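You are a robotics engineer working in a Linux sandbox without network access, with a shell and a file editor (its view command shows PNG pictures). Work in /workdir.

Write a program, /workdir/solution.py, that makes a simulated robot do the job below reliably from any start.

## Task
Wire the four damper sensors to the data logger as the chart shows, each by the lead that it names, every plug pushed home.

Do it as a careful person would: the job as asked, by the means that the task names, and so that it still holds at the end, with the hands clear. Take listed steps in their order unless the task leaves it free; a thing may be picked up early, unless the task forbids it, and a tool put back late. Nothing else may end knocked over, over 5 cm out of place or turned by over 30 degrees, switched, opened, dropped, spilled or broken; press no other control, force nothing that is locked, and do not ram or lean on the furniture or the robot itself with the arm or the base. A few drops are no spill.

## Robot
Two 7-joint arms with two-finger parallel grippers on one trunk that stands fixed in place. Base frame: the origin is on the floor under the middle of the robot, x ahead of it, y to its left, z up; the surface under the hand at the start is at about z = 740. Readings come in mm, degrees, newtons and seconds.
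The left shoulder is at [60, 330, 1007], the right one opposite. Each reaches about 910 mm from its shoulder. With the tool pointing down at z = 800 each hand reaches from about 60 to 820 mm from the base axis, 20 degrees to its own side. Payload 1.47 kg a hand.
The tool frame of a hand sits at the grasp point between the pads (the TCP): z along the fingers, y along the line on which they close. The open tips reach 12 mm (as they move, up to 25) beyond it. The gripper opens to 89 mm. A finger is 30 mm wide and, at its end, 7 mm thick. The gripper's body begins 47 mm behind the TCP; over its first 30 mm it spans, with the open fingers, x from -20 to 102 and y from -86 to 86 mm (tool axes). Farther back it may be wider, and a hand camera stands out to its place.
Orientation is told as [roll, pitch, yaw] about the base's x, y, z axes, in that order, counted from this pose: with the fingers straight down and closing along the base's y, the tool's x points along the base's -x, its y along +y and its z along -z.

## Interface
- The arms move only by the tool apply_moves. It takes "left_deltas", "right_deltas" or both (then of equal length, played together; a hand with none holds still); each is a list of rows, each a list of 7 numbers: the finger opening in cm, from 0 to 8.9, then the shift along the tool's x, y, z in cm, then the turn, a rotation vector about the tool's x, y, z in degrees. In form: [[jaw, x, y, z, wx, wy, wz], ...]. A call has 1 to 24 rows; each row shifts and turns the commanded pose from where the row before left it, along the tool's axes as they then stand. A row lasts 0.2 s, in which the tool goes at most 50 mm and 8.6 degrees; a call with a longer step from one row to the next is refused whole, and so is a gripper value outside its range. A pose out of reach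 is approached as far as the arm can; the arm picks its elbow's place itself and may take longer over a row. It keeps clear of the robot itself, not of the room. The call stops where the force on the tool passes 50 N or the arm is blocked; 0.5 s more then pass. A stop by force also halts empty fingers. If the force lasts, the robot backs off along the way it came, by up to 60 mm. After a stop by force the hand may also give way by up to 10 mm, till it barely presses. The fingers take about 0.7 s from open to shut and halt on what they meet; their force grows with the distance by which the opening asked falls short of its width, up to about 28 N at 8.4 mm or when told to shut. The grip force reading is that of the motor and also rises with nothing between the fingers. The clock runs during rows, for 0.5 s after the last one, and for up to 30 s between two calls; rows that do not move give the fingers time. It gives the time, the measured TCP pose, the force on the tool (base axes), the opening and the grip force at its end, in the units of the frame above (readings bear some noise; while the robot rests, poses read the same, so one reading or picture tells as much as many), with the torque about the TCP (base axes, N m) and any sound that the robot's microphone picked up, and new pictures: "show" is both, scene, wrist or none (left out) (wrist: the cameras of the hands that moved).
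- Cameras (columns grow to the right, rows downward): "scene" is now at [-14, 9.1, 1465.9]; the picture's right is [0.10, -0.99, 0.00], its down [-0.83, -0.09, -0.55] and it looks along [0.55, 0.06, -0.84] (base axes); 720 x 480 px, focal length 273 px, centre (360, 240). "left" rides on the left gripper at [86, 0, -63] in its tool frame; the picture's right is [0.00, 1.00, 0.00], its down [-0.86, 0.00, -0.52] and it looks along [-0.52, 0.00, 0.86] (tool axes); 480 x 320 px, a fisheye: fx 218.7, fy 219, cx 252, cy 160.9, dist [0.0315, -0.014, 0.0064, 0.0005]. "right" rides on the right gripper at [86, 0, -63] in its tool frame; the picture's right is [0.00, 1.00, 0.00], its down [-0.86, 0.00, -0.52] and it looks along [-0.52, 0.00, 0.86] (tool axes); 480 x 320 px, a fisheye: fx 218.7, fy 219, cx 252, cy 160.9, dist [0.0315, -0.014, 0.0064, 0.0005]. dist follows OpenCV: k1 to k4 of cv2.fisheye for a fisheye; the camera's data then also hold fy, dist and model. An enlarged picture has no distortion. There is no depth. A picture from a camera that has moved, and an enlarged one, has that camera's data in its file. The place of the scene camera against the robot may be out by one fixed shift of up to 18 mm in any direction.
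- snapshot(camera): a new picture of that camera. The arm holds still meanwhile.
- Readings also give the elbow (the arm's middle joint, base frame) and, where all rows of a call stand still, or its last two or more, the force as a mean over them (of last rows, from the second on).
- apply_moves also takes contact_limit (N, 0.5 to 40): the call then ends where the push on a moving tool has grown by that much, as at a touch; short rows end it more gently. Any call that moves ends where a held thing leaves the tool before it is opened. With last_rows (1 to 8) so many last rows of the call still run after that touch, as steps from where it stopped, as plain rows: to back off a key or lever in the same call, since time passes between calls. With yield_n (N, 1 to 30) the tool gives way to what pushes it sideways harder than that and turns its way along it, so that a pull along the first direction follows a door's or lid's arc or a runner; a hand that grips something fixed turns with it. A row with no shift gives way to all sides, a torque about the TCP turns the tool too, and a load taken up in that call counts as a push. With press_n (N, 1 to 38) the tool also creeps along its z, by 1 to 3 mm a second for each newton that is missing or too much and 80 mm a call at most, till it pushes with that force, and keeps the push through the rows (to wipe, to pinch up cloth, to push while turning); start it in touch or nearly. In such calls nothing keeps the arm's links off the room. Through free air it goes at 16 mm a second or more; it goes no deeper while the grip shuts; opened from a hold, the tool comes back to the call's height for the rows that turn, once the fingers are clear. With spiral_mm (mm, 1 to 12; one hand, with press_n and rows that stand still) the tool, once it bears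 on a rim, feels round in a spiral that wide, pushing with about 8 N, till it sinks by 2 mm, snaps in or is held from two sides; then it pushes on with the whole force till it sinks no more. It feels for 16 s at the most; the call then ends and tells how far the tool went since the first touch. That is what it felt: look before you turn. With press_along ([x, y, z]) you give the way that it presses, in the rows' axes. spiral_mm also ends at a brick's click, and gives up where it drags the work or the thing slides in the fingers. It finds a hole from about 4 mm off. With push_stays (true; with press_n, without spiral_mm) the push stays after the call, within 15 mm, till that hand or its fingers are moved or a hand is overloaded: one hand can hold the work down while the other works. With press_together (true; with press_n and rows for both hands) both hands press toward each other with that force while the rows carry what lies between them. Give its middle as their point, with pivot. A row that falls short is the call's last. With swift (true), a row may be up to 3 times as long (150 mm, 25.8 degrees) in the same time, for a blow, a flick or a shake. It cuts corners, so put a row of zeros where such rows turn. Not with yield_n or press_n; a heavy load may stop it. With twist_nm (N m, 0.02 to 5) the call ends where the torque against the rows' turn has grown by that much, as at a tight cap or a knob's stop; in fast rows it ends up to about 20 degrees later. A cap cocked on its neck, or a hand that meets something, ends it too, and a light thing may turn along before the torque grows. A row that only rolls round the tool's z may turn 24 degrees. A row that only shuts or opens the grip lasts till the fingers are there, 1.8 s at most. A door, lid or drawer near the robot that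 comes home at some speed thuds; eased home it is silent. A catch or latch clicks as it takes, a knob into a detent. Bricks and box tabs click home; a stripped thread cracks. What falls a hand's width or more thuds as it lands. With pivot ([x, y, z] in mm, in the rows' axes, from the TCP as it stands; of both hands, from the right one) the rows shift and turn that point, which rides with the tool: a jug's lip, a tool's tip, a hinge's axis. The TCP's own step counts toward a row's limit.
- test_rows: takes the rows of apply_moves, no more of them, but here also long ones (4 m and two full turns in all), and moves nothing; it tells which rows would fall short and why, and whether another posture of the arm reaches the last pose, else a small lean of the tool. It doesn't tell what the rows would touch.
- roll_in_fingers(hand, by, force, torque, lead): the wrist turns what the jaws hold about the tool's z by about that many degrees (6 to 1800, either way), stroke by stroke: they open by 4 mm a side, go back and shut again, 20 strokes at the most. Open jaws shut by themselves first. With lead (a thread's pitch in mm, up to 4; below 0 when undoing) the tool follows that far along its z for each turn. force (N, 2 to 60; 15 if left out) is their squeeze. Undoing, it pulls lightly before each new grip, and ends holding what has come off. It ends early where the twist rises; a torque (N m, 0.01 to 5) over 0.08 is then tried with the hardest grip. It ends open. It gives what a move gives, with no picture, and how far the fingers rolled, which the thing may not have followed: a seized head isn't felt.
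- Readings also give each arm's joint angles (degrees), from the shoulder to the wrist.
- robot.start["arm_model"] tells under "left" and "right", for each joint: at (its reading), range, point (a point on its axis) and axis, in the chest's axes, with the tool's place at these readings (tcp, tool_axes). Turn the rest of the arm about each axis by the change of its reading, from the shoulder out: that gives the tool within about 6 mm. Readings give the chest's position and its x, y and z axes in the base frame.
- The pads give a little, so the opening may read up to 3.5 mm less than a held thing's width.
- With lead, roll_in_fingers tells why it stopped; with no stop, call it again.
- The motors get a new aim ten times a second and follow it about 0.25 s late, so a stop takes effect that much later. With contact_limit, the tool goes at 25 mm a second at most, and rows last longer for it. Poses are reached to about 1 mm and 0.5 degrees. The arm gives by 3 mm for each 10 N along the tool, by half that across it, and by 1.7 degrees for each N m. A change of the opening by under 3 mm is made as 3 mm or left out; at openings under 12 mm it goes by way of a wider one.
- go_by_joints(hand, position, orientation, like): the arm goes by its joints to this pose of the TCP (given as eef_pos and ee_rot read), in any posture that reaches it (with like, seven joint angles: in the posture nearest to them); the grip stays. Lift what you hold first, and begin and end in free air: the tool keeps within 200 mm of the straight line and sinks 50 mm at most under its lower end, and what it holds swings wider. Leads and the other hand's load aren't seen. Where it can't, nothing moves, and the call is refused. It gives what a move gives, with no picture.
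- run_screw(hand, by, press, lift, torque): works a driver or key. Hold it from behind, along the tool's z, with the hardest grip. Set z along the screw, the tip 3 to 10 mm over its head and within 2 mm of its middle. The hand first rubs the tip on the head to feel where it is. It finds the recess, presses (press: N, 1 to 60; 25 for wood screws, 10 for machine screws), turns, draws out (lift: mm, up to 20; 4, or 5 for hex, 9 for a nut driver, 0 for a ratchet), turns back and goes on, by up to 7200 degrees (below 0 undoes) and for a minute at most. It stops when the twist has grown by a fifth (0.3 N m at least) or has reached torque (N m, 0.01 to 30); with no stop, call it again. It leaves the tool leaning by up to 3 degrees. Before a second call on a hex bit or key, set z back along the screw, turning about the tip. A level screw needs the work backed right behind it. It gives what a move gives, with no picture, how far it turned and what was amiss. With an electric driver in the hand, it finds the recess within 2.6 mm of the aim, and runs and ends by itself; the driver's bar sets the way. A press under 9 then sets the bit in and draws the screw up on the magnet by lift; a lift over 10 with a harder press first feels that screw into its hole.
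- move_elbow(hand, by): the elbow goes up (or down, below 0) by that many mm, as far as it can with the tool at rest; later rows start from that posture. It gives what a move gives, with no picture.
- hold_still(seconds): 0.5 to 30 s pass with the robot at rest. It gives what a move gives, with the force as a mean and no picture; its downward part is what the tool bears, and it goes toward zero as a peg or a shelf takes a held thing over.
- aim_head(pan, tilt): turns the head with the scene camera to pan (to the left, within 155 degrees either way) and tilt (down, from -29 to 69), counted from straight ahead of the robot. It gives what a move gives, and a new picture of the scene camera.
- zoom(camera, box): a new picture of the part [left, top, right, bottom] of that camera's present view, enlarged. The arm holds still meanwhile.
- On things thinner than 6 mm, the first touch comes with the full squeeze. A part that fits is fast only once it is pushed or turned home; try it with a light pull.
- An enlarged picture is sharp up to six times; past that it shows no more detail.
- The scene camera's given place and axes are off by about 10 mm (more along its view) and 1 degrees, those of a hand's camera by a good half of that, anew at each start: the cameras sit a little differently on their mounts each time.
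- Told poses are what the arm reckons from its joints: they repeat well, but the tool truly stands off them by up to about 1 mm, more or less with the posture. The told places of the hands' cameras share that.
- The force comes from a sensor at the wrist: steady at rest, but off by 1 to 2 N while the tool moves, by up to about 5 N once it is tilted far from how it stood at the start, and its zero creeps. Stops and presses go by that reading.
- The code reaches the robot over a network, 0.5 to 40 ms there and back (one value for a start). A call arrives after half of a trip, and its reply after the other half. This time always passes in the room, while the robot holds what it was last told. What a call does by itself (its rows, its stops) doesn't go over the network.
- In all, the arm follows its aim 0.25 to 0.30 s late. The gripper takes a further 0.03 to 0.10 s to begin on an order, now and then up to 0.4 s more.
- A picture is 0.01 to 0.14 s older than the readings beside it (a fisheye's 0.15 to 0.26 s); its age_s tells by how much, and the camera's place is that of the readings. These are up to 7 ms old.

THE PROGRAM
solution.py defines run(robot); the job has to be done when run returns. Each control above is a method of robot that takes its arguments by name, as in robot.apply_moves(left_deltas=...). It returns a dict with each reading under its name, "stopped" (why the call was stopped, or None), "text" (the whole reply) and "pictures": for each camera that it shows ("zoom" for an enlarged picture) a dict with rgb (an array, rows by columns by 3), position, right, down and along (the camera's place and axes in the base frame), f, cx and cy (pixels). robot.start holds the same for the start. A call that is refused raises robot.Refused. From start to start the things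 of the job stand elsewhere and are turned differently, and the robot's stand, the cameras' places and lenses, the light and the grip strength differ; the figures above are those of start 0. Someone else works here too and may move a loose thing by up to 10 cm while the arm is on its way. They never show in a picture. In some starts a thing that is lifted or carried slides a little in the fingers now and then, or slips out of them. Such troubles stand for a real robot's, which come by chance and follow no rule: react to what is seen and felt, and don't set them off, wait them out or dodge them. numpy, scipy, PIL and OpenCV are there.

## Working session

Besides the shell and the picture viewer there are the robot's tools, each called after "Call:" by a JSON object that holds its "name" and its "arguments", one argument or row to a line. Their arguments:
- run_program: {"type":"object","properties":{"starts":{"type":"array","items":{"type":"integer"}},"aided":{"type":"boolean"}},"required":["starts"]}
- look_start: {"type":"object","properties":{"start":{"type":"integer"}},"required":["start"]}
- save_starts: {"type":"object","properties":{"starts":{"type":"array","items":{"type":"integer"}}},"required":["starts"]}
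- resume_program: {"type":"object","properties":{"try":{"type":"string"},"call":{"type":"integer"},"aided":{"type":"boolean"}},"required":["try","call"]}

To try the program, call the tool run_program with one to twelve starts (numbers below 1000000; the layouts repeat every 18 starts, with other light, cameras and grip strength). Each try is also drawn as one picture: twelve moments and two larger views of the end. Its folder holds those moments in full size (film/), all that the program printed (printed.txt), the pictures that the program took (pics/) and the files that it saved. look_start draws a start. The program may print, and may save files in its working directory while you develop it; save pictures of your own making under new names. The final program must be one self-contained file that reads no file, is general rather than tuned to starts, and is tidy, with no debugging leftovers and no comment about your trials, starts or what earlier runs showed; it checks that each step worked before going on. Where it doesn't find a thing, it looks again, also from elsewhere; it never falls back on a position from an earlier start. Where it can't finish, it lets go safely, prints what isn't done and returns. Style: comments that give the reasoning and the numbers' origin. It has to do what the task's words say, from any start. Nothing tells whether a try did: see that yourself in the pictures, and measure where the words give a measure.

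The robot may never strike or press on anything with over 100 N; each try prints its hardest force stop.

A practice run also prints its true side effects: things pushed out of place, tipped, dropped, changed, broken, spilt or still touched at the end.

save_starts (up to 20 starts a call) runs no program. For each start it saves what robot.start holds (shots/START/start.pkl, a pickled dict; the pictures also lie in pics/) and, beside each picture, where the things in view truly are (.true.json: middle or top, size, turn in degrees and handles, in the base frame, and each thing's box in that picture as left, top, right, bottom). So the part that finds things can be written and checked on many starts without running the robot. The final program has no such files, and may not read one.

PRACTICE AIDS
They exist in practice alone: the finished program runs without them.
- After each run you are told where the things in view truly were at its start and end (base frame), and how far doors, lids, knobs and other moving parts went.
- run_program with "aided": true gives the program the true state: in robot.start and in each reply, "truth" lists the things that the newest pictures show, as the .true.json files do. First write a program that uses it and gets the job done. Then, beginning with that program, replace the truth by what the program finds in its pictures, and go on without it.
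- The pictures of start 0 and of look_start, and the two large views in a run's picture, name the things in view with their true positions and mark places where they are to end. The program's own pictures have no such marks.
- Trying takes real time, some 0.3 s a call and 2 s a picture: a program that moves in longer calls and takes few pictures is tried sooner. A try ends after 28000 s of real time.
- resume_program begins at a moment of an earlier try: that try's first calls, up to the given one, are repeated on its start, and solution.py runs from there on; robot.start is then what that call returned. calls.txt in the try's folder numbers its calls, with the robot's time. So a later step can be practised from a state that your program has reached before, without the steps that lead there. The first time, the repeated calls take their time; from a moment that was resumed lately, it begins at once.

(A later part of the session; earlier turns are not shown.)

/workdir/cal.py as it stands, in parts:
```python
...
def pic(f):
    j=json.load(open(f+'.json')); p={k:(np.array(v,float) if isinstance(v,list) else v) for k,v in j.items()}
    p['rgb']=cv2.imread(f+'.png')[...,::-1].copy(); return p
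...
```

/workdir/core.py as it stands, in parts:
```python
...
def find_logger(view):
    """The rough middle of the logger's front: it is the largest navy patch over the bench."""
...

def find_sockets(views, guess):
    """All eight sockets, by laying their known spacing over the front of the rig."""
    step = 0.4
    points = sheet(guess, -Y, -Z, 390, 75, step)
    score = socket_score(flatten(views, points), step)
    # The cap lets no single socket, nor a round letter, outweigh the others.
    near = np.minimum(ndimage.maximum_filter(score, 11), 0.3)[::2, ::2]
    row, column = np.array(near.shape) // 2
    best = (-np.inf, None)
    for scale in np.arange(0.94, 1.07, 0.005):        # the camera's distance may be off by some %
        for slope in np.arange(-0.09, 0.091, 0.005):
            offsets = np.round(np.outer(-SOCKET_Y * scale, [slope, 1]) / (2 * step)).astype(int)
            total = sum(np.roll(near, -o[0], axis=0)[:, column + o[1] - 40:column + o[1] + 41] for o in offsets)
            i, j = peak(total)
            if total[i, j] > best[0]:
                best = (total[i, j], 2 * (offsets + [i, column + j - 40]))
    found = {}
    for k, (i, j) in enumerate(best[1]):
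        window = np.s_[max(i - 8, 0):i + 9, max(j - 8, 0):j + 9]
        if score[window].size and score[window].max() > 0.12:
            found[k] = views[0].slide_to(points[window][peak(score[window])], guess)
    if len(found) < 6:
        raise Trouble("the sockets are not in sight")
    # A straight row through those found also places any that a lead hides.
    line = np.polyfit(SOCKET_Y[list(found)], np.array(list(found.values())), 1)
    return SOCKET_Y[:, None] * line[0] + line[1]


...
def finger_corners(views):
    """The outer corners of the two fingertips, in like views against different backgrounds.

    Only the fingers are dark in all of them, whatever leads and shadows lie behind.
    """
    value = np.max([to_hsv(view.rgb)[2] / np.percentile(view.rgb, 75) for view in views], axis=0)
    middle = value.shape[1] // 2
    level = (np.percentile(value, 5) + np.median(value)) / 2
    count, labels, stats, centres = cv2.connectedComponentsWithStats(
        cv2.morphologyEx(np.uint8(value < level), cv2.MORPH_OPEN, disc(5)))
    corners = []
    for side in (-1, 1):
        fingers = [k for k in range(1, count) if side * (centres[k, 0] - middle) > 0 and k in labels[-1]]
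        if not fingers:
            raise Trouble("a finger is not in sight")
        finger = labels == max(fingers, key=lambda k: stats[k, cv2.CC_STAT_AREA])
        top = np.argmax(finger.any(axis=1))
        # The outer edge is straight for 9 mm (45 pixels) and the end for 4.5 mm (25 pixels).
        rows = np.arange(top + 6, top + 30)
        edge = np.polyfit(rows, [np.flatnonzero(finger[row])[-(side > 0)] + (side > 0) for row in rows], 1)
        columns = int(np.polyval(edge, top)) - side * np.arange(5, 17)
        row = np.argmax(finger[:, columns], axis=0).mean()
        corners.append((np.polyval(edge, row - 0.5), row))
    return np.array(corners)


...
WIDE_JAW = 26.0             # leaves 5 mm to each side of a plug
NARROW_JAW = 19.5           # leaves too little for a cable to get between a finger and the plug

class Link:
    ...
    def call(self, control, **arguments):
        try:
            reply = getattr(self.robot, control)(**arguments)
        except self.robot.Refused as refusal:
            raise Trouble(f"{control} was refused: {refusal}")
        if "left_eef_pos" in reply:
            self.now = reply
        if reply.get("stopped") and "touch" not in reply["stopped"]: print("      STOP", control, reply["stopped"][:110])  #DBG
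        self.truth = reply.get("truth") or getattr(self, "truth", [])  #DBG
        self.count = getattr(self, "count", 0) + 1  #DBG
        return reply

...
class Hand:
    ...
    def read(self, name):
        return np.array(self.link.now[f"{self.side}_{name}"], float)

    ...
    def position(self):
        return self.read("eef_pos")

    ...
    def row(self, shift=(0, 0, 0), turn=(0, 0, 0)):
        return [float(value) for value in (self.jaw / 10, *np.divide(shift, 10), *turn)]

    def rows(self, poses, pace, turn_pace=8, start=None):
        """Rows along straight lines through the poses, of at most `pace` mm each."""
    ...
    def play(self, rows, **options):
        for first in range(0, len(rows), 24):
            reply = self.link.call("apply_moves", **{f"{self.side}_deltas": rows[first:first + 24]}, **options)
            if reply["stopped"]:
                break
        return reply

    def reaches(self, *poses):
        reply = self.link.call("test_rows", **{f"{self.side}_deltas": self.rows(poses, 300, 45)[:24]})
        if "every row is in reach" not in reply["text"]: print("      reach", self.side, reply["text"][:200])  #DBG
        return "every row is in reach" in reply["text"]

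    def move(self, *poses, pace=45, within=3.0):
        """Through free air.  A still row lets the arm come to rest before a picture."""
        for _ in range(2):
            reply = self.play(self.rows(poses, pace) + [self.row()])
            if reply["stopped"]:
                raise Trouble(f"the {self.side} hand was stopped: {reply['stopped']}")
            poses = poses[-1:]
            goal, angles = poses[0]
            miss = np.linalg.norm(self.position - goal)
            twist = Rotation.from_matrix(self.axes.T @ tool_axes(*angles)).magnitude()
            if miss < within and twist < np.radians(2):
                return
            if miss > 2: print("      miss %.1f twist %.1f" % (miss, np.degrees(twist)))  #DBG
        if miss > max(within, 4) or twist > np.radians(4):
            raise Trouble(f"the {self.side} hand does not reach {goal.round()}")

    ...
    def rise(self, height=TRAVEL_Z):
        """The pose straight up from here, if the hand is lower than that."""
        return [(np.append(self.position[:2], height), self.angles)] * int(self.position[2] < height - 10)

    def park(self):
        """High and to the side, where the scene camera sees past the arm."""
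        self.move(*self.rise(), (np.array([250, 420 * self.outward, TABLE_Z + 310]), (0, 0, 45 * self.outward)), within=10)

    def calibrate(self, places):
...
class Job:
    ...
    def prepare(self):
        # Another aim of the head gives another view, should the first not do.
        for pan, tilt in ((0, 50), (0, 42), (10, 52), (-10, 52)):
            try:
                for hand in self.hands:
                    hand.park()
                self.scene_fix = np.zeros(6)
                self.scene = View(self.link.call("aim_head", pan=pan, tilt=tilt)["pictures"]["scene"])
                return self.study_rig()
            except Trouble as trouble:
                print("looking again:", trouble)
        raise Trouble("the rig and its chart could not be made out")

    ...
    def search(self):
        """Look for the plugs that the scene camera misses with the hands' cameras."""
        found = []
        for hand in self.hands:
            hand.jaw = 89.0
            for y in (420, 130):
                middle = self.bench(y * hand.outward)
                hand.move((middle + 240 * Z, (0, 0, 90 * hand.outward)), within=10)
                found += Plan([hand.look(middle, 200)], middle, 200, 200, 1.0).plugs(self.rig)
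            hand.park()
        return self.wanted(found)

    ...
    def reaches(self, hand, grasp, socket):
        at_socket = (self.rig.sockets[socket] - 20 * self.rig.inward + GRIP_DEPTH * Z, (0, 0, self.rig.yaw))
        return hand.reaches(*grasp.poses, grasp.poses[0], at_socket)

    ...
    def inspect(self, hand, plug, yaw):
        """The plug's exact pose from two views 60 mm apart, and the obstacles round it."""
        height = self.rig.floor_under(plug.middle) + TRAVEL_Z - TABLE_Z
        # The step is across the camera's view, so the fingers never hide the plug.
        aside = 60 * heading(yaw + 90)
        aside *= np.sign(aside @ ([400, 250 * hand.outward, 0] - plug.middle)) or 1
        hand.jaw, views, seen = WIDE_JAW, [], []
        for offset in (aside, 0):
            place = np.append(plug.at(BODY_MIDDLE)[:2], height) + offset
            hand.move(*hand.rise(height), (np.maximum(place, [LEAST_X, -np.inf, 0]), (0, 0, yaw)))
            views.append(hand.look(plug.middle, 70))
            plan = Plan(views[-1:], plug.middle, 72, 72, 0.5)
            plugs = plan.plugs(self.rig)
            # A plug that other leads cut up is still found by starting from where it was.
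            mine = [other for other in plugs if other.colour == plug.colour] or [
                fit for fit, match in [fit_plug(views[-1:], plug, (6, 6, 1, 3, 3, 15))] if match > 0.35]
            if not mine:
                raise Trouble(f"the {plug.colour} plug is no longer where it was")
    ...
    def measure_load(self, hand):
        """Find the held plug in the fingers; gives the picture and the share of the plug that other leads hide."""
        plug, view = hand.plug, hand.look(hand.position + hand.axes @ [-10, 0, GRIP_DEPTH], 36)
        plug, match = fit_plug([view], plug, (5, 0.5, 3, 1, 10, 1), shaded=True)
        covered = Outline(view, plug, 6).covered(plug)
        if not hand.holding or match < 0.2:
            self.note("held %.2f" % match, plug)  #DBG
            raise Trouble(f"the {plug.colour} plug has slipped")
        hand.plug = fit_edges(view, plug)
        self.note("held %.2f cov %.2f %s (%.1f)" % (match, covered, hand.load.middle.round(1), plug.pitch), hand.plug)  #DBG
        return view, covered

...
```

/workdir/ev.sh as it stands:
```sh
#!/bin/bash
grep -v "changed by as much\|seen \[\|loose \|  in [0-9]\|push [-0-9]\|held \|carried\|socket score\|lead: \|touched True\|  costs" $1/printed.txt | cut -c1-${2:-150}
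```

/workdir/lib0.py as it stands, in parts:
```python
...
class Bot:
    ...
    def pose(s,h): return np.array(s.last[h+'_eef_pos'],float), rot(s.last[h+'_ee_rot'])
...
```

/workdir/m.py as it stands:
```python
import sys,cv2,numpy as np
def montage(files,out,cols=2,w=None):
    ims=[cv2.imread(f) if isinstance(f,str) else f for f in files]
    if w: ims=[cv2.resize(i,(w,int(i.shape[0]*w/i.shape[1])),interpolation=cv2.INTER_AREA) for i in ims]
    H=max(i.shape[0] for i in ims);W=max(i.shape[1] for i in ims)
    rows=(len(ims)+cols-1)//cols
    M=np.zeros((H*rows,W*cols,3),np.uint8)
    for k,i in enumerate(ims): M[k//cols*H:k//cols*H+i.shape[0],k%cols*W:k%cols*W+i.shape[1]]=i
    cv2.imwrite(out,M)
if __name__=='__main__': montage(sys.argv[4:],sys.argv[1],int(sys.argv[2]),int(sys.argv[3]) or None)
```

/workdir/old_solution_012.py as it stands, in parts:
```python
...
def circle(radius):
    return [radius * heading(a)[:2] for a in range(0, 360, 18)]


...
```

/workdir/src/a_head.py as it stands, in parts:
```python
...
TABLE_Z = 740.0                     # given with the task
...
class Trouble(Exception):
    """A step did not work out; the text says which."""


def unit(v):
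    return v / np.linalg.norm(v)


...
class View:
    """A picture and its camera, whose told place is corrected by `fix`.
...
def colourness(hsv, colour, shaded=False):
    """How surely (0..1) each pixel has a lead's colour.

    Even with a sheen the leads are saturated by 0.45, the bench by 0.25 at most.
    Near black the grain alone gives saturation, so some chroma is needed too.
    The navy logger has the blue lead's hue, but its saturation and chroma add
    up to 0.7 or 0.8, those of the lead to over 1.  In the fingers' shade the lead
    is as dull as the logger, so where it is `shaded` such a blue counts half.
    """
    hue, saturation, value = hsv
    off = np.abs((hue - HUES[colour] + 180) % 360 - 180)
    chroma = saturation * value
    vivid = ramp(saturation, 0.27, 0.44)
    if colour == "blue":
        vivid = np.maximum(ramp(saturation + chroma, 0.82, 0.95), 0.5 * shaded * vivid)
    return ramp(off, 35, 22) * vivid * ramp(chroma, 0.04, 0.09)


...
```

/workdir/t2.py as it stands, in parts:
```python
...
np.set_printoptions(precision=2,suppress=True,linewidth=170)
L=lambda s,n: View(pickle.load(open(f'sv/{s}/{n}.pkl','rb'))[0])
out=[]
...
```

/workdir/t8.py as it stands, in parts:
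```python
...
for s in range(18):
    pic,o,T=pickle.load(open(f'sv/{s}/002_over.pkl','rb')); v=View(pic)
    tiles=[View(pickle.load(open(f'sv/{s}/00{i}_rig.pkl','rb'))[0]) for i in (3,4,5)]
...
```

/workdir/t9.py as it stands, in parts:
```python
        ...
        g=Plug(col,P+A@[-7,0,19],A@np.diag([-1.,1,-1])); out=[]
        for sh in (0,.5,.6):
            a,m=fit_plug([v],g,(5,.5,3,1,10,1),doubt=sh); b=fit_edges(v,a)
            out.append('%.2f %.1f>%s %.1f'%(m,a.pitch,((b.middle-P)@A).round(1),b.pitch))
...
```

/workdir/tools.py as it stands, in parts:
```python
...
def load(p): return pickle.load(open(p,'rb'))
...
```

```bash
cd /workdir; cat > ed.py <<'E'
def edit(p,*pairs):
    s=open(p).read()
    for a,b in pairs:
        assert s.count(a)==1,(p,a,s.count(a))
        s=s.replace(a,b)
    open(p,'w').write(s)
E
python3 - <<'E'
from ed import edit
edit('src/a_head.py',
 ("such a blue counts half.","such a blue counts by 0.6."),("0.5 * shaded * vivid","0.6 * shaded * vivid"),
 ('''    """A step did not work out; the text says which."""
''','''    """A step did not work out; the text says which."""


# A picture that shows something unforeseen may upset the arithmetic; that is a failed step too.
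SETBACKS = (Trouble, ArithmeticError, LookupError, ValueError, cv2.error)
'''))
edit('src/c_plug.py',
 ('''    middle = value.shape[1] // 2
''','''    value = value[:int(0.8 * len(value))]       # lower down the gripper's body may show
    middle = value.shape[1] // 2
'''),
 ('''        if not fingers:
            raise Trouble("a finger is not in sight")
        finger = labels == max(fingers, key=lambda k: stats[k, cv2.CC_STAT_AREA])
''','''        if not fingers or stats[fingers, cv2.CC_STAT_HEIGHT].max() < 50:
            raise Trouble("a finger is not in sight")
        finger = labels == max(fingers, key=lambda k: stats[k, cv2.CC_STAT_HEIGHT])
'''))
edit('src/d_hand.py',
 ('''NARROW_JAW = 19.5 ''','''PARKED_JOINTS = [20.0, -63.0, -25.0, 143.0, -22.0, 97.0, -129.0]  # as read with the elbow up and outward
NARROW_JAW = 19.5 '''),
 ('''        self.move(*self.rise(), (np.array([250, 420 * self.outward, TABLE_Z + 310]), (0, 0, 45 * self.outward)), within=10)
''','''        place, angles = np.array([250.0, 420 * self.outward, TABLE_Z + 310]), [0.0, 0.0, 45.0 * self.outward]
        self.approach(*self.rise(), (place, angles))
        # With its elbow inward the arm hides a third of the bench, and the wrist's range is another.
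        if np.abs(self.read("joint angles") - PARKED_JOINTS).max() > 25:
            print("      reposture", self.side, self.read("joint angles"), self.position)  #DBG
            if self.position[2] < place[2] - 80:
                raise Trouble(f"the {self.side} hand does not rise")
            self.link.call("go_by_joints", hand=self.side, position=place.tolist(), orientation=angles, like=PARKED_JOINTS)
'''),
 ('''    def move(self, *poses, pace=45, within=3.0):
        """Through free air.  A still row lets the arm come to rest before a picture."""
        for _ in range(2):
            reply = self.play(self.rows(poses, pace) + [self.row()])
            if reply["stopped"]:
                raise Trouble(f"the {self.side} hand was stopped: {reply['stopped']}")
''','''    def approach(self, *poses, pace=45):
        """Through free air, as far as the arm reaches.  A still row lets it come to rest before a picture."""
        reply = self.play(self.rows(poses, pace) + [self.row()])
        if reply["stopped"]:
            raise Trouble(f"the {self.side} hand was stopped: {reply['stopped']}")

    def move(self, *poses, pace=45, within=3.0):
        """Through free air, and all the way to the last pose."""
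        for _ in range(2):
            self.approach(*poses, pace=pace)
'''),
 ('"touch" not in reply["stopped"]','"as much as was asked" not in reply["stopped"]'))
s=open('src/d_hand.py').read()
a=s.index("PARKED_JOINTS = "); b=s.index("\n",a)+1; line=s[a:b]; s=s[:a]+s[b:]
a=s.index("NARROW_JAW = 19.5"); b=s.index("\n",a)+1; s=s[:b]+line+s[b:]; open('src/d_hand.py','w').write(s)
edit('src/f_job.py',
 ("hand.move((middle + 240 * Z, (0, 0, 90 * hand.outward)), within=10)","hand.approach((middle + 240 * Z, (0, 0, 90 * hand.outward)))"),
 ("hand.move(*hand.rise(height), (np.maximum(place","hand.approach(*hand.rise(height), (np.maximum(place"),
 ("match < 0.2:","match < 0:"),
 ('''            except Trouble as trouble:
                print("looking again:", trouble)''','''            except SETBACKS as trouble:
                import traceback; isinstance(trouble, Trouble) or traceback.print_exc()  #DBG
                print("looking again:", trouble)'''),
 ('''            except Trouble as trouble:
                print("trying again:", trouble)''','''            except SETBACKS as trouble:
                import traceback; isinstance(trouble, Trouble) or traceback.print_exc()  #DBG
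                print("trying again:", trouble)'''),
 ('''    except Trouble as trouble:
        print("stopped:", trouble)''','''    except SETBACKS as trouble:
        print("stopped:", trouble)'''))
E
./build.sh; python3 names.py core.py
cat > t10.py <<'E'
"""finger corners on saved runs"""
import sys,glob,re
from cal import *
from core import *
from m import montage
ims=[]
for d in sys.argv[1:]:
    n=int(d.split('start')[1]); n=n if glob.glob(f'shots/{n}') else n%18
    fs=[f[:-5] for f in sorted(glob.glob(d+'/pics/*_zoom.json'))]
    hs=[f for f in fs if json.load(open(f+'.json'))['position'][2]<1200]
    for side,g in (('left',hs[:3]),('right',hs[4:7])):
        V=[View(pic(f)) for f in g]; px=finger_corners(V)
        im=V[-1].rgb[...,::-1].copy()
        for p in px: cv2.circle(im,(int(p[0]),int(p[1])),5,(0,0,255),1)
        ims.append(im[140:300]); print(d,side,px.round(1).ravel())
montage(ims,'v/a.png',4)
E
python3 t10.py runs/016_start{18,20,24,27,28,29,30,32}
sed -i 's/for sh in (0,.5,.6)/for sh in (1,)/; s/doubt=sh/shaded=sh/; s/int(d.split(.start.)\[1\])%18/int(d.split("start")[1])/' t9.py; python3 t9.py runs/016_start{24,20}
```

```text
undefined set()
unknown attrs {'LOOKS', 'setter'}
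unused ['run']
runs/016_start18 left [ 46.6 252.  368.2 255. ]
runs/016_start18 right [ 97.9 226.  365.1 224. ]
runs/016_start20 left [ 90.7 221.  399.9 224.1]
runs/016_start20 right [109.5 218.  376.7 216. ]
runs/016_start24 left [ 89.7 223.  369.5 224. ]
runs/016_start24 right [ 92.7 205.2 360.  207. ]
runs/016_start27 left [102.7 231.  380.9 231. ]
runs/016_start27 right [ 92.7 214.  360.4 214.9]
runs/016_start28 left [105.1 210.3 375.2 211. ]
runs/016_start28 right [115.6 210.  369.2 209. ]
runs/016_start29 left [104.9 220.  414.1 221. ]
runs/016_start29 right [ 87.5 213.  356.9 213. ]
runs/016_start30 left [102.3 230.  377.8 228. ]
runs/016_start30 right [ 82.6 225.  389.3 229. ]
runs/016_start32 left [ 68.5 236.  378.5 233. ]
runs/016_start32 right [115.8 217.  386.7 215. ]
tart24/pics/269_zoom blue 24 0.93 -2.3>[-6.  -0.  18.4] -0.8
tart24/pics/274_zoom blue 24 0.93 -3.3>[-5.6  0.1 18.1] -0.9
tart24/pics/287_zoom blue 24 0.95 -6.9>[-6.   0.2 18.4] -1.6
tart24/pics/368_zoom blue 33 0.23 -1.2>[-8.6 -0.2 20.1] -0.4
tart24/pics/386_zoom blue 33 0.24 -2.3>[-9.2 -0.1 19.5] -1.1
tart24/pics/404_zoom blue 33 0.26 -3.7>[-8.  -0.2 23.4] -1.5
tart24/pics/422_zoom blue 33 0.24 -1.8>[-8.1 -0.2 23.1] -1.0
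tart24/pics/440_zoom blue 33 0.22 -2.1>[-8.9 -0.2 24.3] -0.9
tart24/pics/458_zoom blue 33 0.26 -3.0>[-7.8 -0.1 19.7] -0.8
tart24/pics/476_zoom blue 33 0.26 -1.7>[-7.7 -0.1 23.7] -0.8
tart24/pics/493_zoom blue 33 0.28 -2.5>[-8.4 -0.1 24.4] -1.3
tart24/pics/511_zoom blue 33 0.27 -0.5>[-6.9 -0.  22.5] -0.2
tart24/pics/530_zoom blue 33 0.29 -2.7>[-7.9 -0.1 20.3] -1.1Traceback (most recent call last):
  File "/workdir/t9.py", line 26, in <module>
    for f,col,(e,P,A,v) in cases(d):
                           ~~~~~^^^
  File "/workdir/t9.py", line 16, in cases
    assert len(H)==len(cols),(len(H),len(cols),big)
           ^^^^^^^^^^^^^^^^^
AssertionError: (12, 24, [756])
```

View /workdir/v/a.png

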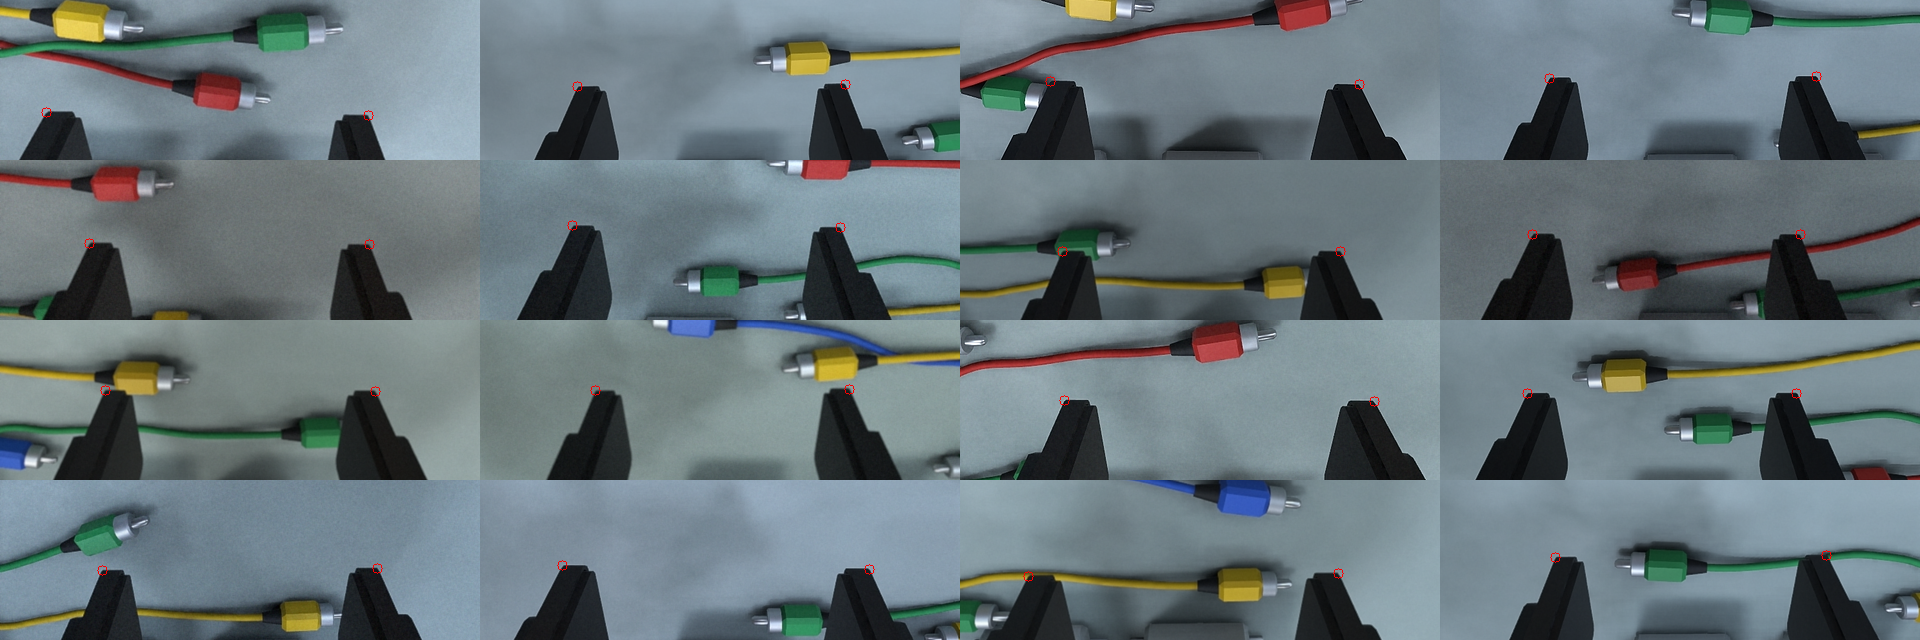

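```bash
cd /workdir; for s in 18 20 24 29 30 32; do echo == $s; ./ev.sh runs/016_start$s 130 | grep -v "stereo\|judged.*True\|^  t \|sweep (0, 0) bite [568].* in way 0 (plain 0)\|gripped 1[45]\| fix" | cut -c1-130; done
```

```text
== 18
looking again: the sockets are not in sight
looking again: the sockets are not in sight
  sliding out green 6
    slide 53 touch -0.4
  taking red 4
  taking yellow 3
  sliding out blue 5
    slide 57 touch -0.8
  taking blue 5
  taking blue 1
    grasp s -7.0 jaw 19.5 sweep (0, 0) bite 2.8 in way 0 (plain 0) lack -8 [-12.   0.  44.]
  taking red 4
    grasp s -7.0 jaw 26.0 sweep (0, -20) bite 2.3 in way 0 (plain 247) lack -2 [ 0. -0. 92.]
    met something [ 0.3 -0.8  0.1] [ 0.1 -0.1  9.8]
trying again: something lies in the way of the red plug
  taking green 2
    grasp s -7.0 jaw 26.0 sweep (0, 20) bite 2.3 in way 0 (plain 488) lack -39 [ 0. -0. 96.]
    met something [ 0.3 -0.6  1.6] [ 1.3 -0.1  9.8]
trying again: something lies in the way of the green plug
  taking green 2
    grasp s -7.0 jaw 26.0 sweep (30, 0) bite 2.3 in way 0 (plain 408) lack -39 [ 0. -0. 97.]
  taking red 4
  taking yellow 0
  taking red 7
  taking green 6
    grasp s -7.0 jaw 26.0 sweep (50, 0) bite 2.3 in way 0 (plain 167) lack -16 [   0.   -0. -130.]
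all four leads are plugged in and pushed home
== 20
  sliding out yellow 3
    slide 31 touch -0.4
    slide 36 touch -0.4
  sliding out green 2
    slide 29 touch -0.7
  taking yellow 3
  taking red 4
    grasp s -7.0 jaw 26.0 sweep (0, 0) bite 9.0 in way 0 (plain 0) lack -41 [ 0. -0. 98.]
  sliding out red 7
    slide 57 touch -0.7
  taking green 2
    grasp s -7.0 jaw 26.0 sweep (0, 0) bite 9.0 in way 0 (plain 0) lack -7 [ 0.  0. 84.]
  taking blue 1
  taking yellow 0
  taking blue 5
    grasp s -7.0 jaw 19.5 sweep (0, 0) bite 2.3 in way 7 (plain 10) lack -86 [  0.  -0. -73.]
  taking green 6
    grasp s -7.0 jaw 26.0 sweep (0, 0) bite 2.3 in way 8 (plain 8) lack -56 [  0.  -0. -74.]
  taking red 7
all four leads are plugged in and pushed home
== 24
  sliding out yellow 3
    slide 20 touch -0.6
    slide 41 touch -0.7
  sliding out yellow 0
    slide 20 touch -0.7
    slide 35 touch -0.8
    slide 34 touch -0.7
  taking yellow 3
    grasp s -7.0 jaw 19.5 sweep (0, 0) bite -1.0 in way 7 (plain 8) lack -25 [ 12.  -0. -96.]
    gripped 16.0 bite -0.9 28.2
  sliding out yellow 0
    slide 57 touch -0.6
  taking red 4
  taking green 6
    grasp s -7.0 jaw 19.5 sweep (0, 0) bite 2.8 in way 0 (plain 0) lack -6 [ 12.  -0. -83.]
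  taking red 7
  taking blue 5
  taking yellow 0
  taking green 2
  taking blue 1
    laying at [376. 280. 766.] from [363. 220. 748.]
trying again: the blue plug has slipped
  taking blue 1
    laying at [376. 281. 766.] from [376. 280. 748.]
trying again: the blue plug has slipped
  taking blue 1
    grasp s -7.0 jaw 26.0 sweep (20, 0) bite 2.3 in way 0 (plain 0) lack -59 [ 0. -0. 35.]
    laying at [377. 281. 766.] from [377. 281. 748.]
trying again: the blue plug has slipped
  taking blue 1
    grasp s -7.0 jaw 26.0 sweep (0, -20) bite 2.3 in way 0 (plain 0) lack -64 [ 0. -0. 35.]
    laying at [377. 281. 766.] from [377. 281. 748.]
trying again: the blue plug has slipped
  taking blue 1
    grasp s -7.0 jaw 26.0 sweep (0, 20) bite 2.3 in way 0 (plain 0) lack -75 [ 0. -0. 34.]
    laying at [377. 281. 766.] from [377. 281. 748.]
trying again: the blue plug has slipped
  taking blue 1
    laying at [377. 281. 766.] from [377. 281. 748.]
trying again: the blue plug has slipped
  taking blue 1
    grasp s -7.0 jaw 26.0 sweep (20, 0) bite 2.3 in way 0 (plain 0) lack -59 [ 0. -0. 34.]
    laying at [377. 282. 766.] from [377. 282. 748.]
trying again: the blue plug has slipped
  taking blue 1
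    grasp s -7.0 jaw 26.0 sweep (0, -20) bite 2.3 in way 0 (plain 0) lack -65 [ 0. -0. 33.]
    laying at [377. 282. 766.] from [377. 282. 748.]
trying again: the blue plug has slipped
  taking blue 1
    grasp s -7.0 jaw 26.0 sweep (0, 20) bite 2.3 in way 0 (plain 0) lack -76 [ 0. -0. 33.]
    laying at [377. 284. 766.] from [377. 283. 748.]
trying again: the blue plug has slipped
  taking blue 1
    laying at [377. 284. 766.] from [377. 284. 748.]
trying again: the blue plug has slipped
not done: socket 2 from the left has no plug pushed home
== 29
  sliding out red 7
    slide 38 touch -0.7
    slide 29 touch -0.9
  sliding out green 2
    slide 57 touch -0.3
  taking yellow 3
  taking red 4
  taking blue 5
  taking yellow 0
  taking green 2
  taking blue 1
      reach left left hand would fall short: row 2 (row 2: the arm would meet the robot's body; short by 6.0 mm and 0.0 degrees; a
      reach left left hand would fall short: row 2 (row 2: the arm would meet the robot's body; short by 3.0 mm and 0.0 degrees; a
      reach left left hand would fall short: row 2 (row 2: the arm would meet the robot's body; short by 3.0 mm and 0.0 degrees; a
      reach left left hand would fall short: row 2 (row 2: the arm would meet the robot's body; short by 6.0 mm and 0.0 degrees; a
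    grasp s -7.0 jaw 19.5 sweep (0, 0) bite 1.4 in way 0 (plain 0) lack -151 [12. -6. 87.]
    gripped 16.3 bite 1.5 28.7
  sliding out red 7
    slide 38 touch -0.8
  taking green 6
    grasp s -7.0 jaw 26.0 sweep (0, -20) bite 2.3 in way 0 (plain 691) lack -23 [  0.  -0. -69.]
    met something [-0.5  0.2  2.8] [0.1 0.5 9.6]
trying again: something lies in the way of the green plug
  taking green 6
    grasp s -7.0 jaw 26.0 sweep (30, 0) bite 2.3 in way 0 (plain 487) lack -12 [  0.  -0. -68.]
  taking red 7
all four leads are plugged in and pushed home
== 30
  sliding out yellow 3
    slide 20 touch -0.6
    slide 52 touch -0.5
  sliding out yellow 0
    slide 49 touch -0.9
  sliding out green 6
    slide 53 touch -0.4
  taking green 2
  taking blue 1
  taking red 4
  taking yellow 3
  taking yellow 0
  taking blue 5
  taking green 6
  taking red 7
    grasp s -7.0 jaw 19.5 sweep (0, 0) bite 6.1 in way 0 (plain 1) lack -72 [  0.  -0. -43.]
all four leads are plugged in and pushed home
== 32
  sliding out green 2
    slide 20 touch -0.7
    slide 56 touch -0.7
  sliding out yellow 3
    slide 48 touch -0.7
  taking red 4
    grasp s -7.0 jaw 26.0 sweep (0, 0) bite 5.2 in way 6 (plain 6) lack -73 [ 0. -0. 93.]
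  taking green 2
    grasp s -7.0 jaw 26.0 sweep (0, 0) bite 2.3 in way 8 (plain 8) lack -6 [ 0.  0. 95.]
  taking blue 1
  sliding out yellow 0
    slide 41 touch -0.8
  taking yellow 3
    grasp s -7.0 jaw 19.5 sweep (0, 0) bite 8.4 in way 0 (plain 1) lack -5 [  0.  -0. -58.]
  taking yellow 0
  taking blue 5
    grasp s -7.0 jaw 26.0 sweep (0, 0) bite 2.3 in way 7 (plain 7) lack -123 [  0.  -0. -75.]
  taking green 6
  taking red 7
all four leads are plugged in and pushed home
```

```bash
cd /workdir; ./ev.sh runs/016_start18 150 | head -64; ls runs/016_start18/pics | grep png | head -24 | tr '\n' ' '; python3 - <<'E'
from m import montage
import glob
fs=sorted(glob.glob('runs/016_start18/pics/*_zoom.png'))
montage(fs[:12],'v/a.png',4,480)
E
```

```text
looking again: the sockets are not in sight
looking again: the sockets are not in sight
    left fix [-1.25  7.27 15.07  0.29  0.17 -0.51]
    right fix [ 6.66  2.91 -3.51 -0.3   0.05  0.25]
    rig [509.3  49.8 785. ] -0.04 661.3 scene fix [-13.1  -2.   15.8  -0.    0.1   0.8]
  t 36.1 entered [] home []
  sliding out green 6
      stereo 1.06 green [ 480.5 -135.8  747.4] d 29 yaw -82 pitch -0.6 err [-1.5 -0.8  0.4] tilt 90
    slide 53 touch -0.4
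      stereo 1.06 green [ 432.3 -136.4  747.4] d 77 yaw -88 pitch 0.3 err [-0.7 -0.4  0.4] tilt 90
  t 60.5 entered [] home []
  taking red 4
      stereo 1.06 red [441.8 364.2 748.8] d 68 yaw 81 pitch -2.4 err [-1.2 -1.8  1.8] tilt 90
    grasp s -7.0 jaw 19.5 sweep (0, 0) bite 6.1 in way 0 (plain 0) lack -3 [ 0. -0. 81.]
    gripped 15.1 bite 6.1 27.3
  t 75.7 entered [] home []
  taking yellow 3
      stereo 1.09 yellow [ 416.  -231.   747.2] d 93 yaw -89 pitch -2.5 err [-1.   2.   0.2] tilt 90
    grasp s -7.0 jaw 26.0 sweep (0, 0) bite 6.1 in way 0 (plain 0) lack -26 [  0.  -0. -89.]
    gripped 15.1 bite 6.1 27.7
    judged 9.5 snap True [-2.4 -0.9  1.2]
  t 110.0 entered [3] home [3]
  sliding out blue 5
      stereo 1.04 blue [478.6 211.2 748.1] d 31 yaw 68 pitch -1.5 err [-0.4  0.2  0.1] tilt 89
    slide 57 touch -0.8
      stereo 1.03 blue [438.  213.6 745.9] d 71 yaw 87 pitch 1.4 err [ 1.  -0.4 -2.1] tilt 88
  t 133.3 entered [3] home [3]
  taking blue 5
      stereo 1.09 blue [ 354.2 -310.7  746.7] d 155 yaw -89 pitch -1.9 err [-1.8  1.3 -0.3] tilt 90
    grasp s -7.0 jaw 26.0 sweep (0, 0) bite 6.1 in way 0 (plain 0) lack -88 [  0.  -0. -89.]
    gripped 15.1 bite 6.5 27.6
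    judged 8.7 snap True [-2.5 -0.6  1.6]
  t 166.5 entered [3, 5] home [3, 5]
  taking blue 1
      stereo 1.03 blue [456.7 217.5 749.5] d 53 yaw 44 pitch 4.6 err [-1.3 -0.5  0.5] tilt 84
    grasp s -7.0 jaw 19.5 sweep (0, 0) bite 2.8 in way 0 (plain 0) lack -8 [-12.   0.  44.]
    gripped 15.7 bite 1.9 28.3
    judged 9.1 snap True [-3.1 -1.   0.6]
  t 199.0 entered [1, 3, 5] home [1, 3, 5]
  taking red 4
      stereo 1.09 red [419.3 379.9 745.5] d 90 yaw 92 pitch -3.5 err [-0.7  0.9 -1.5] tilt 90
    grasp s -7.0 jaw 26.0 sweep (0, -20) bite 2.3 in way 0 (plain 247) lack -2 [ 0. -0. 92.]
    met something [ 0.3 -0.8  0.1] [ 0.1 -0.1  9.8]
trying again: something lies in the way of the red plug
  t 213.3 entered [1, 3, 5] home [1, 3, 5]
  taking green 2
      stereo 1.05 green [401.1 398.2 749.9] d 108 yaw 96 pitch -1.2 err [-0.9 -2.8  2.9] tilt 90
    grasp s -7.0 jaw 26.0 sweep (0, 20) bite 2.3 in way 0 (plain 488) lack -39 [ 0. -0. 96.]
    met something [ 0.3 -0.6  1.6] [ 1.3 -0.1  9.8]
trying again: something lies in the way of the green plug
  t 228.3 entered [1, 3, 5] home [1, 3, 5]
  taking green 2
      stereo 1.10 green [401.2 400.  747.1] d 108 yaw 97 pitch -2.9 err [-0.8 -1.   0.1] tilt 90
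    grasp s -7.0 jaw 26.0 sweep (30, 0) bite 2.3 in way 0 (plain 408) lack -39 [ 0. -0. 97.]
    gripped 15.1 bite 2.4 28.2
    judged 10.0 snap True [-1.7 -0.7  2. ]
  t 264.1 entered [1, 2, 3, 5] home [1, 2, 3, 5]
  taking red 4
      stereo 1.07 red [421.8 352.1 748.8] d 88 yaw 92 pitch -1.9 err [-0.2 -1.9  1.8] tilt 90
    grasp s -7.0 jaw 26.0 sweep (0, 0) bite 6.1 in way 0 (plain 0) lack -20 [ 0. -0. 92.]
    gripped 14.8 bite 6.3 27.8
    judged 9.6 snap True [-2.9 -0.7  0.6]
  t 298.1 entered [1, 2, 3, 4, 5] home [1, 2, 3, 4, 5]
  taking yellow 0
000_left.png 000_right.png 000_scene.png 001_left.png 002_right.png 005_scene.png 006_zoom.png 007_zoom.png 008_zoom.png 009_zoom.png 012_scene.png 013_zoom.png 014_zoom.png 015_zoom.png 016_zoom.png 019_scene.png 020_zoom.png 021_zoom.png 022_zoom.png 023_zoom.png 024_zoom.png 027_zoom.png 029_zoom.png 031_zoom.png 
```

View /workdir/v/a.png

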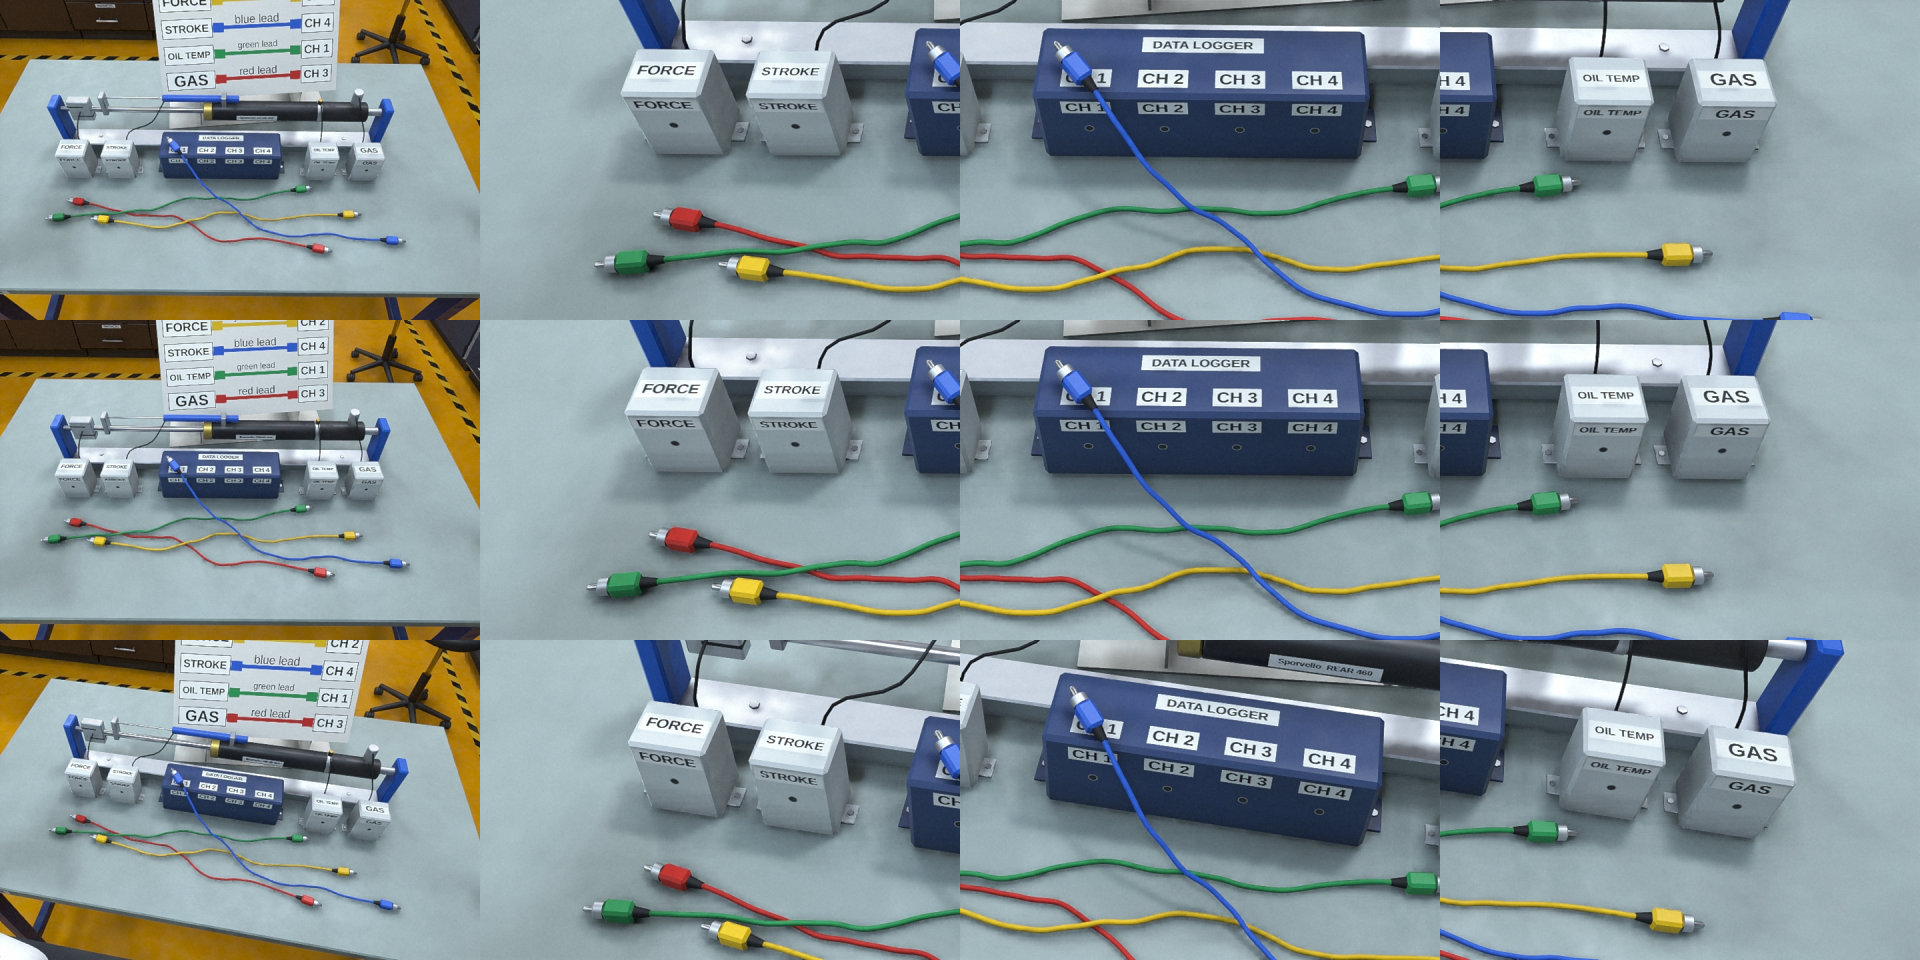

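```bash
cd /workdir; grep -A14 "taking red 4" runs/016_start18/printed.txt | head -16 | cut -c1-170; cat > t11.py <<'E'
"""socket finder on saved runs"""
import sys,glob,re,pickle
from cal import *
import core
from core import *
src=open('core.py').read()
src=src.replace("        if score[window].size and","        SC.append(round(float(score[window].max()),2))\n        if score[window].size and").replace("    found = {}\n","    found = {}; SC.clear(); SC.append(round(float(best[0]),2))\n")
G={'SC':[]}; exec(src,G)
sets=[(d,[View(pic(f'{d}/pics/{k+i:03d}_zoom')) for i in range(4)]) for d,k in [(d,6) for d in sorted(glob.glob('runs/01[4679]_start*')+glob.glob('runs/02*_start*'))]+[('runs/016_start18',13),('runs/016_start18',20)]]
sets+=[(f'sv/{s}',[View(pickle.load(open(f'sv/{s}/{n}.pkl','rb'))[0]) for n in ('002_over','003_rig','004_rig','005_rig')]) for s in range(18)]
for d,V in sets:
    g=find_logger(V[0])
    try: S=G['find_sockets'](V[1:],g); r=S.mean(0).round()
    except Exception as e: r=e
    print(d,g.round(),G['SC'],r)
E
python3 t11.py
```

```text
  taking red 4
      seen [('r', 1.12), ('y', 0.71), ('g', 1.1)]
      seen [('r', 1.12), ('y', 0.6), ('g', 1.08)]
      stereo 1.06 red [441.8 364.2 748.8] d 68 yaw 81 pitch -2.4 err [-1.2 -1.8  1.8] tilt 90
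    grasp s -7.0 jaw 19.5 sweep (0, 0) bite 6.1 in way 0 (plain 0) lack -3 [ 0. -0. 81.]
    gripped 15.1 bite 6.1 27.3
      STOP apply_moves stopped in row 6 (left hand): the held thing left the tool; the commanded pose is now the measured one
trying again: the left hand was stopped: stopped in row 6 (left hand): the held thing left the tool; the commanded pose is now the measured one
      seen [('r', 1.02), ('r', 0.88), ('y', 0.92), ('y', 1.01), ('g', 0.93), ('g', 1.03), ('b', 0.85), ('b', 0.98), ('b', 0.87)]
      loose green [400.7 400.7 747.9] d 109 yaw 98 pitch -0.6 err [-1.3 -0.3  0.9] tilt 90
      loose red [418.7 379.9 747.5] d 91 yaw 93 pitch -2.1 err [-1.3  0.9  0.5] tilt 90
      loose yellow [397.4 303.3 748.7] d 112 yaw 88 pitch -5.2 err [-0.6 -0.7  1.7] tilt 90
      loose blue [531.8 149.4 838.1] d -22 yaw 40 pitch -13.6 err [ 0.8 -1.6 -0.9] tilt 107
      loose green [ 433.4 -136.3  747.4] d 76 yaw -89 pitch 0.2 err [ 0.4 -0.3  0.4] tilt 90
      loose yellow [ 416.7 -232.9  747.3] d 92 yaw -89 pitch 0.3 err [-0.3  0.1  0.3] tilt 90
--
runs/014_start0 [492.  35. 785.] [2.4, 0.97, 0.86, 0.83, 0.77, 0.74, 0.69, 0.85, 0.84] [498.  31. 785.]
runs/014_start17 [632. -68. 785.] [2.4, 0.73, 0.7, 0.74, 0.91, 0.71, 0.65, 0.72, 0.61] [633. -72. 785.]
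runs/014_start4 [588.  52. 785.] [2.4, 0.92, 0.91, 1.22, 0.88, 1.15, 1.06, 1.0, 0.87] [590.  50. 785.]
runs/014_start8 [516.  13. 785.] [2.4, 0.69, 0.71, 1.31, 0.76, 0.9, 0.81, 0.85, 1.47] [516.  10. 785.]
runs/016_start18 [485.  43. 785.] [1.42, -0.0, 0.06, 0.36, 0.31, 0.29, 0.29, 0.67, 0.04] the sockets are not in sight
runs/016_start20 [516.  -8. 785.] [2.4, 0.73, 0.75, 0.67, 0.64, 0.54, 0.57, 0.8, 0.64] [515.  -7. 785.]
runs/016_start24 [500.  64. 785.] [2.4, 0.84, 0.9, 1.13, 0.97, 0.85, 1.09, 0.87, 0.86] [499.  62. 785.]
runs/016_start27 [ 558. -101.  785.] [2.4, 0.84, 0.83, 0.79, 0.91, 0.82, 0.73, 0.75, 1.21] [ 561. -109.  785.]
runs/016_start28 [447. 100. 785.] [2.4, 0.67, 0.91, 1.04, 0.82, 0.63, 1.07, 0.72, 0.76] [445.  94. 785.]
runs/016_start29 [435.  46. 785.] [2.4, 0.66, 0.63, 0.5, 0.52, 0.47, 0.61, 0.58, 0.6] [434.  45. 785.]
runs/016_start30 [561.  -8. 785.] [2.4, 0.76, 0.71, 0.5, 0.61, 0.57, 0.54, 0.7, 0.62] [561.  -8. 785.]
runs/016_start32 [574.  -3. 785.] [2.4, 1.06, 0.9, 0.73, 0.88, 0.92, 0.93, 0.7, 0.7] [574.  -1. 785.]
runs/016_start18 [486.  42. 785.] [1.16, 0.0, 0.01, 0.31, 0.29, 0.3, 0.28, 0.15, -0.0] the sockets are not in sight
runs/016_start18 [506.  46. 785.] [2.4, 0.73, 0.71, 0.46, 0.44, 0.46, 0.48, 0.72, 0.7] [513.  44. 785.]
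sv/0 [495.  37. 785.] [2.4, 0.98, 0.93, 0.8, 0.84, 0.69, 0.81, 0.93, 0.83] [498.  31. 785.]
sv/1 [563. -27. 785.] [2.4, 0.9, 0.8, 0.71, 0.98, 0.78, 0.69, 0.86, 0.72] [565. -26. 785.]
sv/2 [513.   1. 785.] [2.4, 0.86, 0.86, 0.68, 0.88, 0.79, 0.74, 0.93, 0.84] [513.  -1. 785.]
sv/3 [522. -48. 785.] [2.4, 0.97, 0.72, 0.66, 0.62, 0.56, 0.56, 0.69, 0.64] [522. -47. 785.]
sv/4 [588.  51. 785.] [2.4, 0.92, 0.9, 1.05, 0.89, 0.92, 0.98, 0.98, 0.95] [590.  50. 785.]
sv/5 [553. -52. 785.] [2.4, 0.83, 0.89, 0.73, 0.77, 0.83, 0.8, 0.87, 0.73] [554. -57. 785.]
sv/6 [482.  67. 785.] [1.79, 0.75, 0.77, 0.61, 0.51, 0.37, 0.56, 0.14, -0.0] [510.  69. 785.]
sv/7 [505.  11. 785.] [2.4, 0.59, 0.62, 0.43, 0.42, 0.44, 0.52, 0.61, 0.57] [506.   9. 785.]
sv/8 [516.  13. 785.] [2.4, 0.79, 0.75, 1.37, 0.81, 0.89, 0.78, 0.81, 1.34] [516.  10. 785.]
sv/9 [585. -89. 785.] [2.4, 0.92, 0.81, 0.67, 0.79, 0.66, 0.55, 0.69, 0.99] [585. -97. 785.]
sv/10 [475.  90. 785.] [2.4, 0.76, 0.94, 1.0, 0.84, 0.89, 1.15, 0.91, 0.77] [472.  88. 785.]
sv/11 [442.  66. 785.] [2.4, 0.6, 0.65, 0.44, 0.52, 0.52, 0.6, 0.7, 0.67] [441.  64. 785.]
sv/12 [583.  25. 785.] [2.4, 0.75, 0.63, 0.6, 0.65, 0.59, 0.7, 0.73, 0.51] [581.  24. 785.]
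sv/13 [464.  -5. 785.] [2.4, 0.63, 0.68, 0.55, 0.52, 0.5, 0.52, 0.65, 0.61] [463.  -4. 785.]
sv/14 [567.  16. 785.] [2.4, 0.85, 0.78, 0.55, 0.7, 0.68, 0.76, 0.77, 0.7] [568.  11. 785.]
sv/15 [446. -37. 785.] [2.4, 0.73, 0.67, 0.59, 0.59, 0.58, 0.51, 0.89, 0.65] [445. -35. 785.]
sv/16 [ 455. -103.  785.] [2.4, 0.9, 0.85, 0.74, 0.84, 0.93, 0.77, 0.75, 0.72] [ 454. -107.  785.]
sv/17 [632. -68. 785.] [2.4, 0.74, 0.76, 0.66, 0.86, 0.7, 0.65, 0.69, 0.64] [633. -72. 785.]
```

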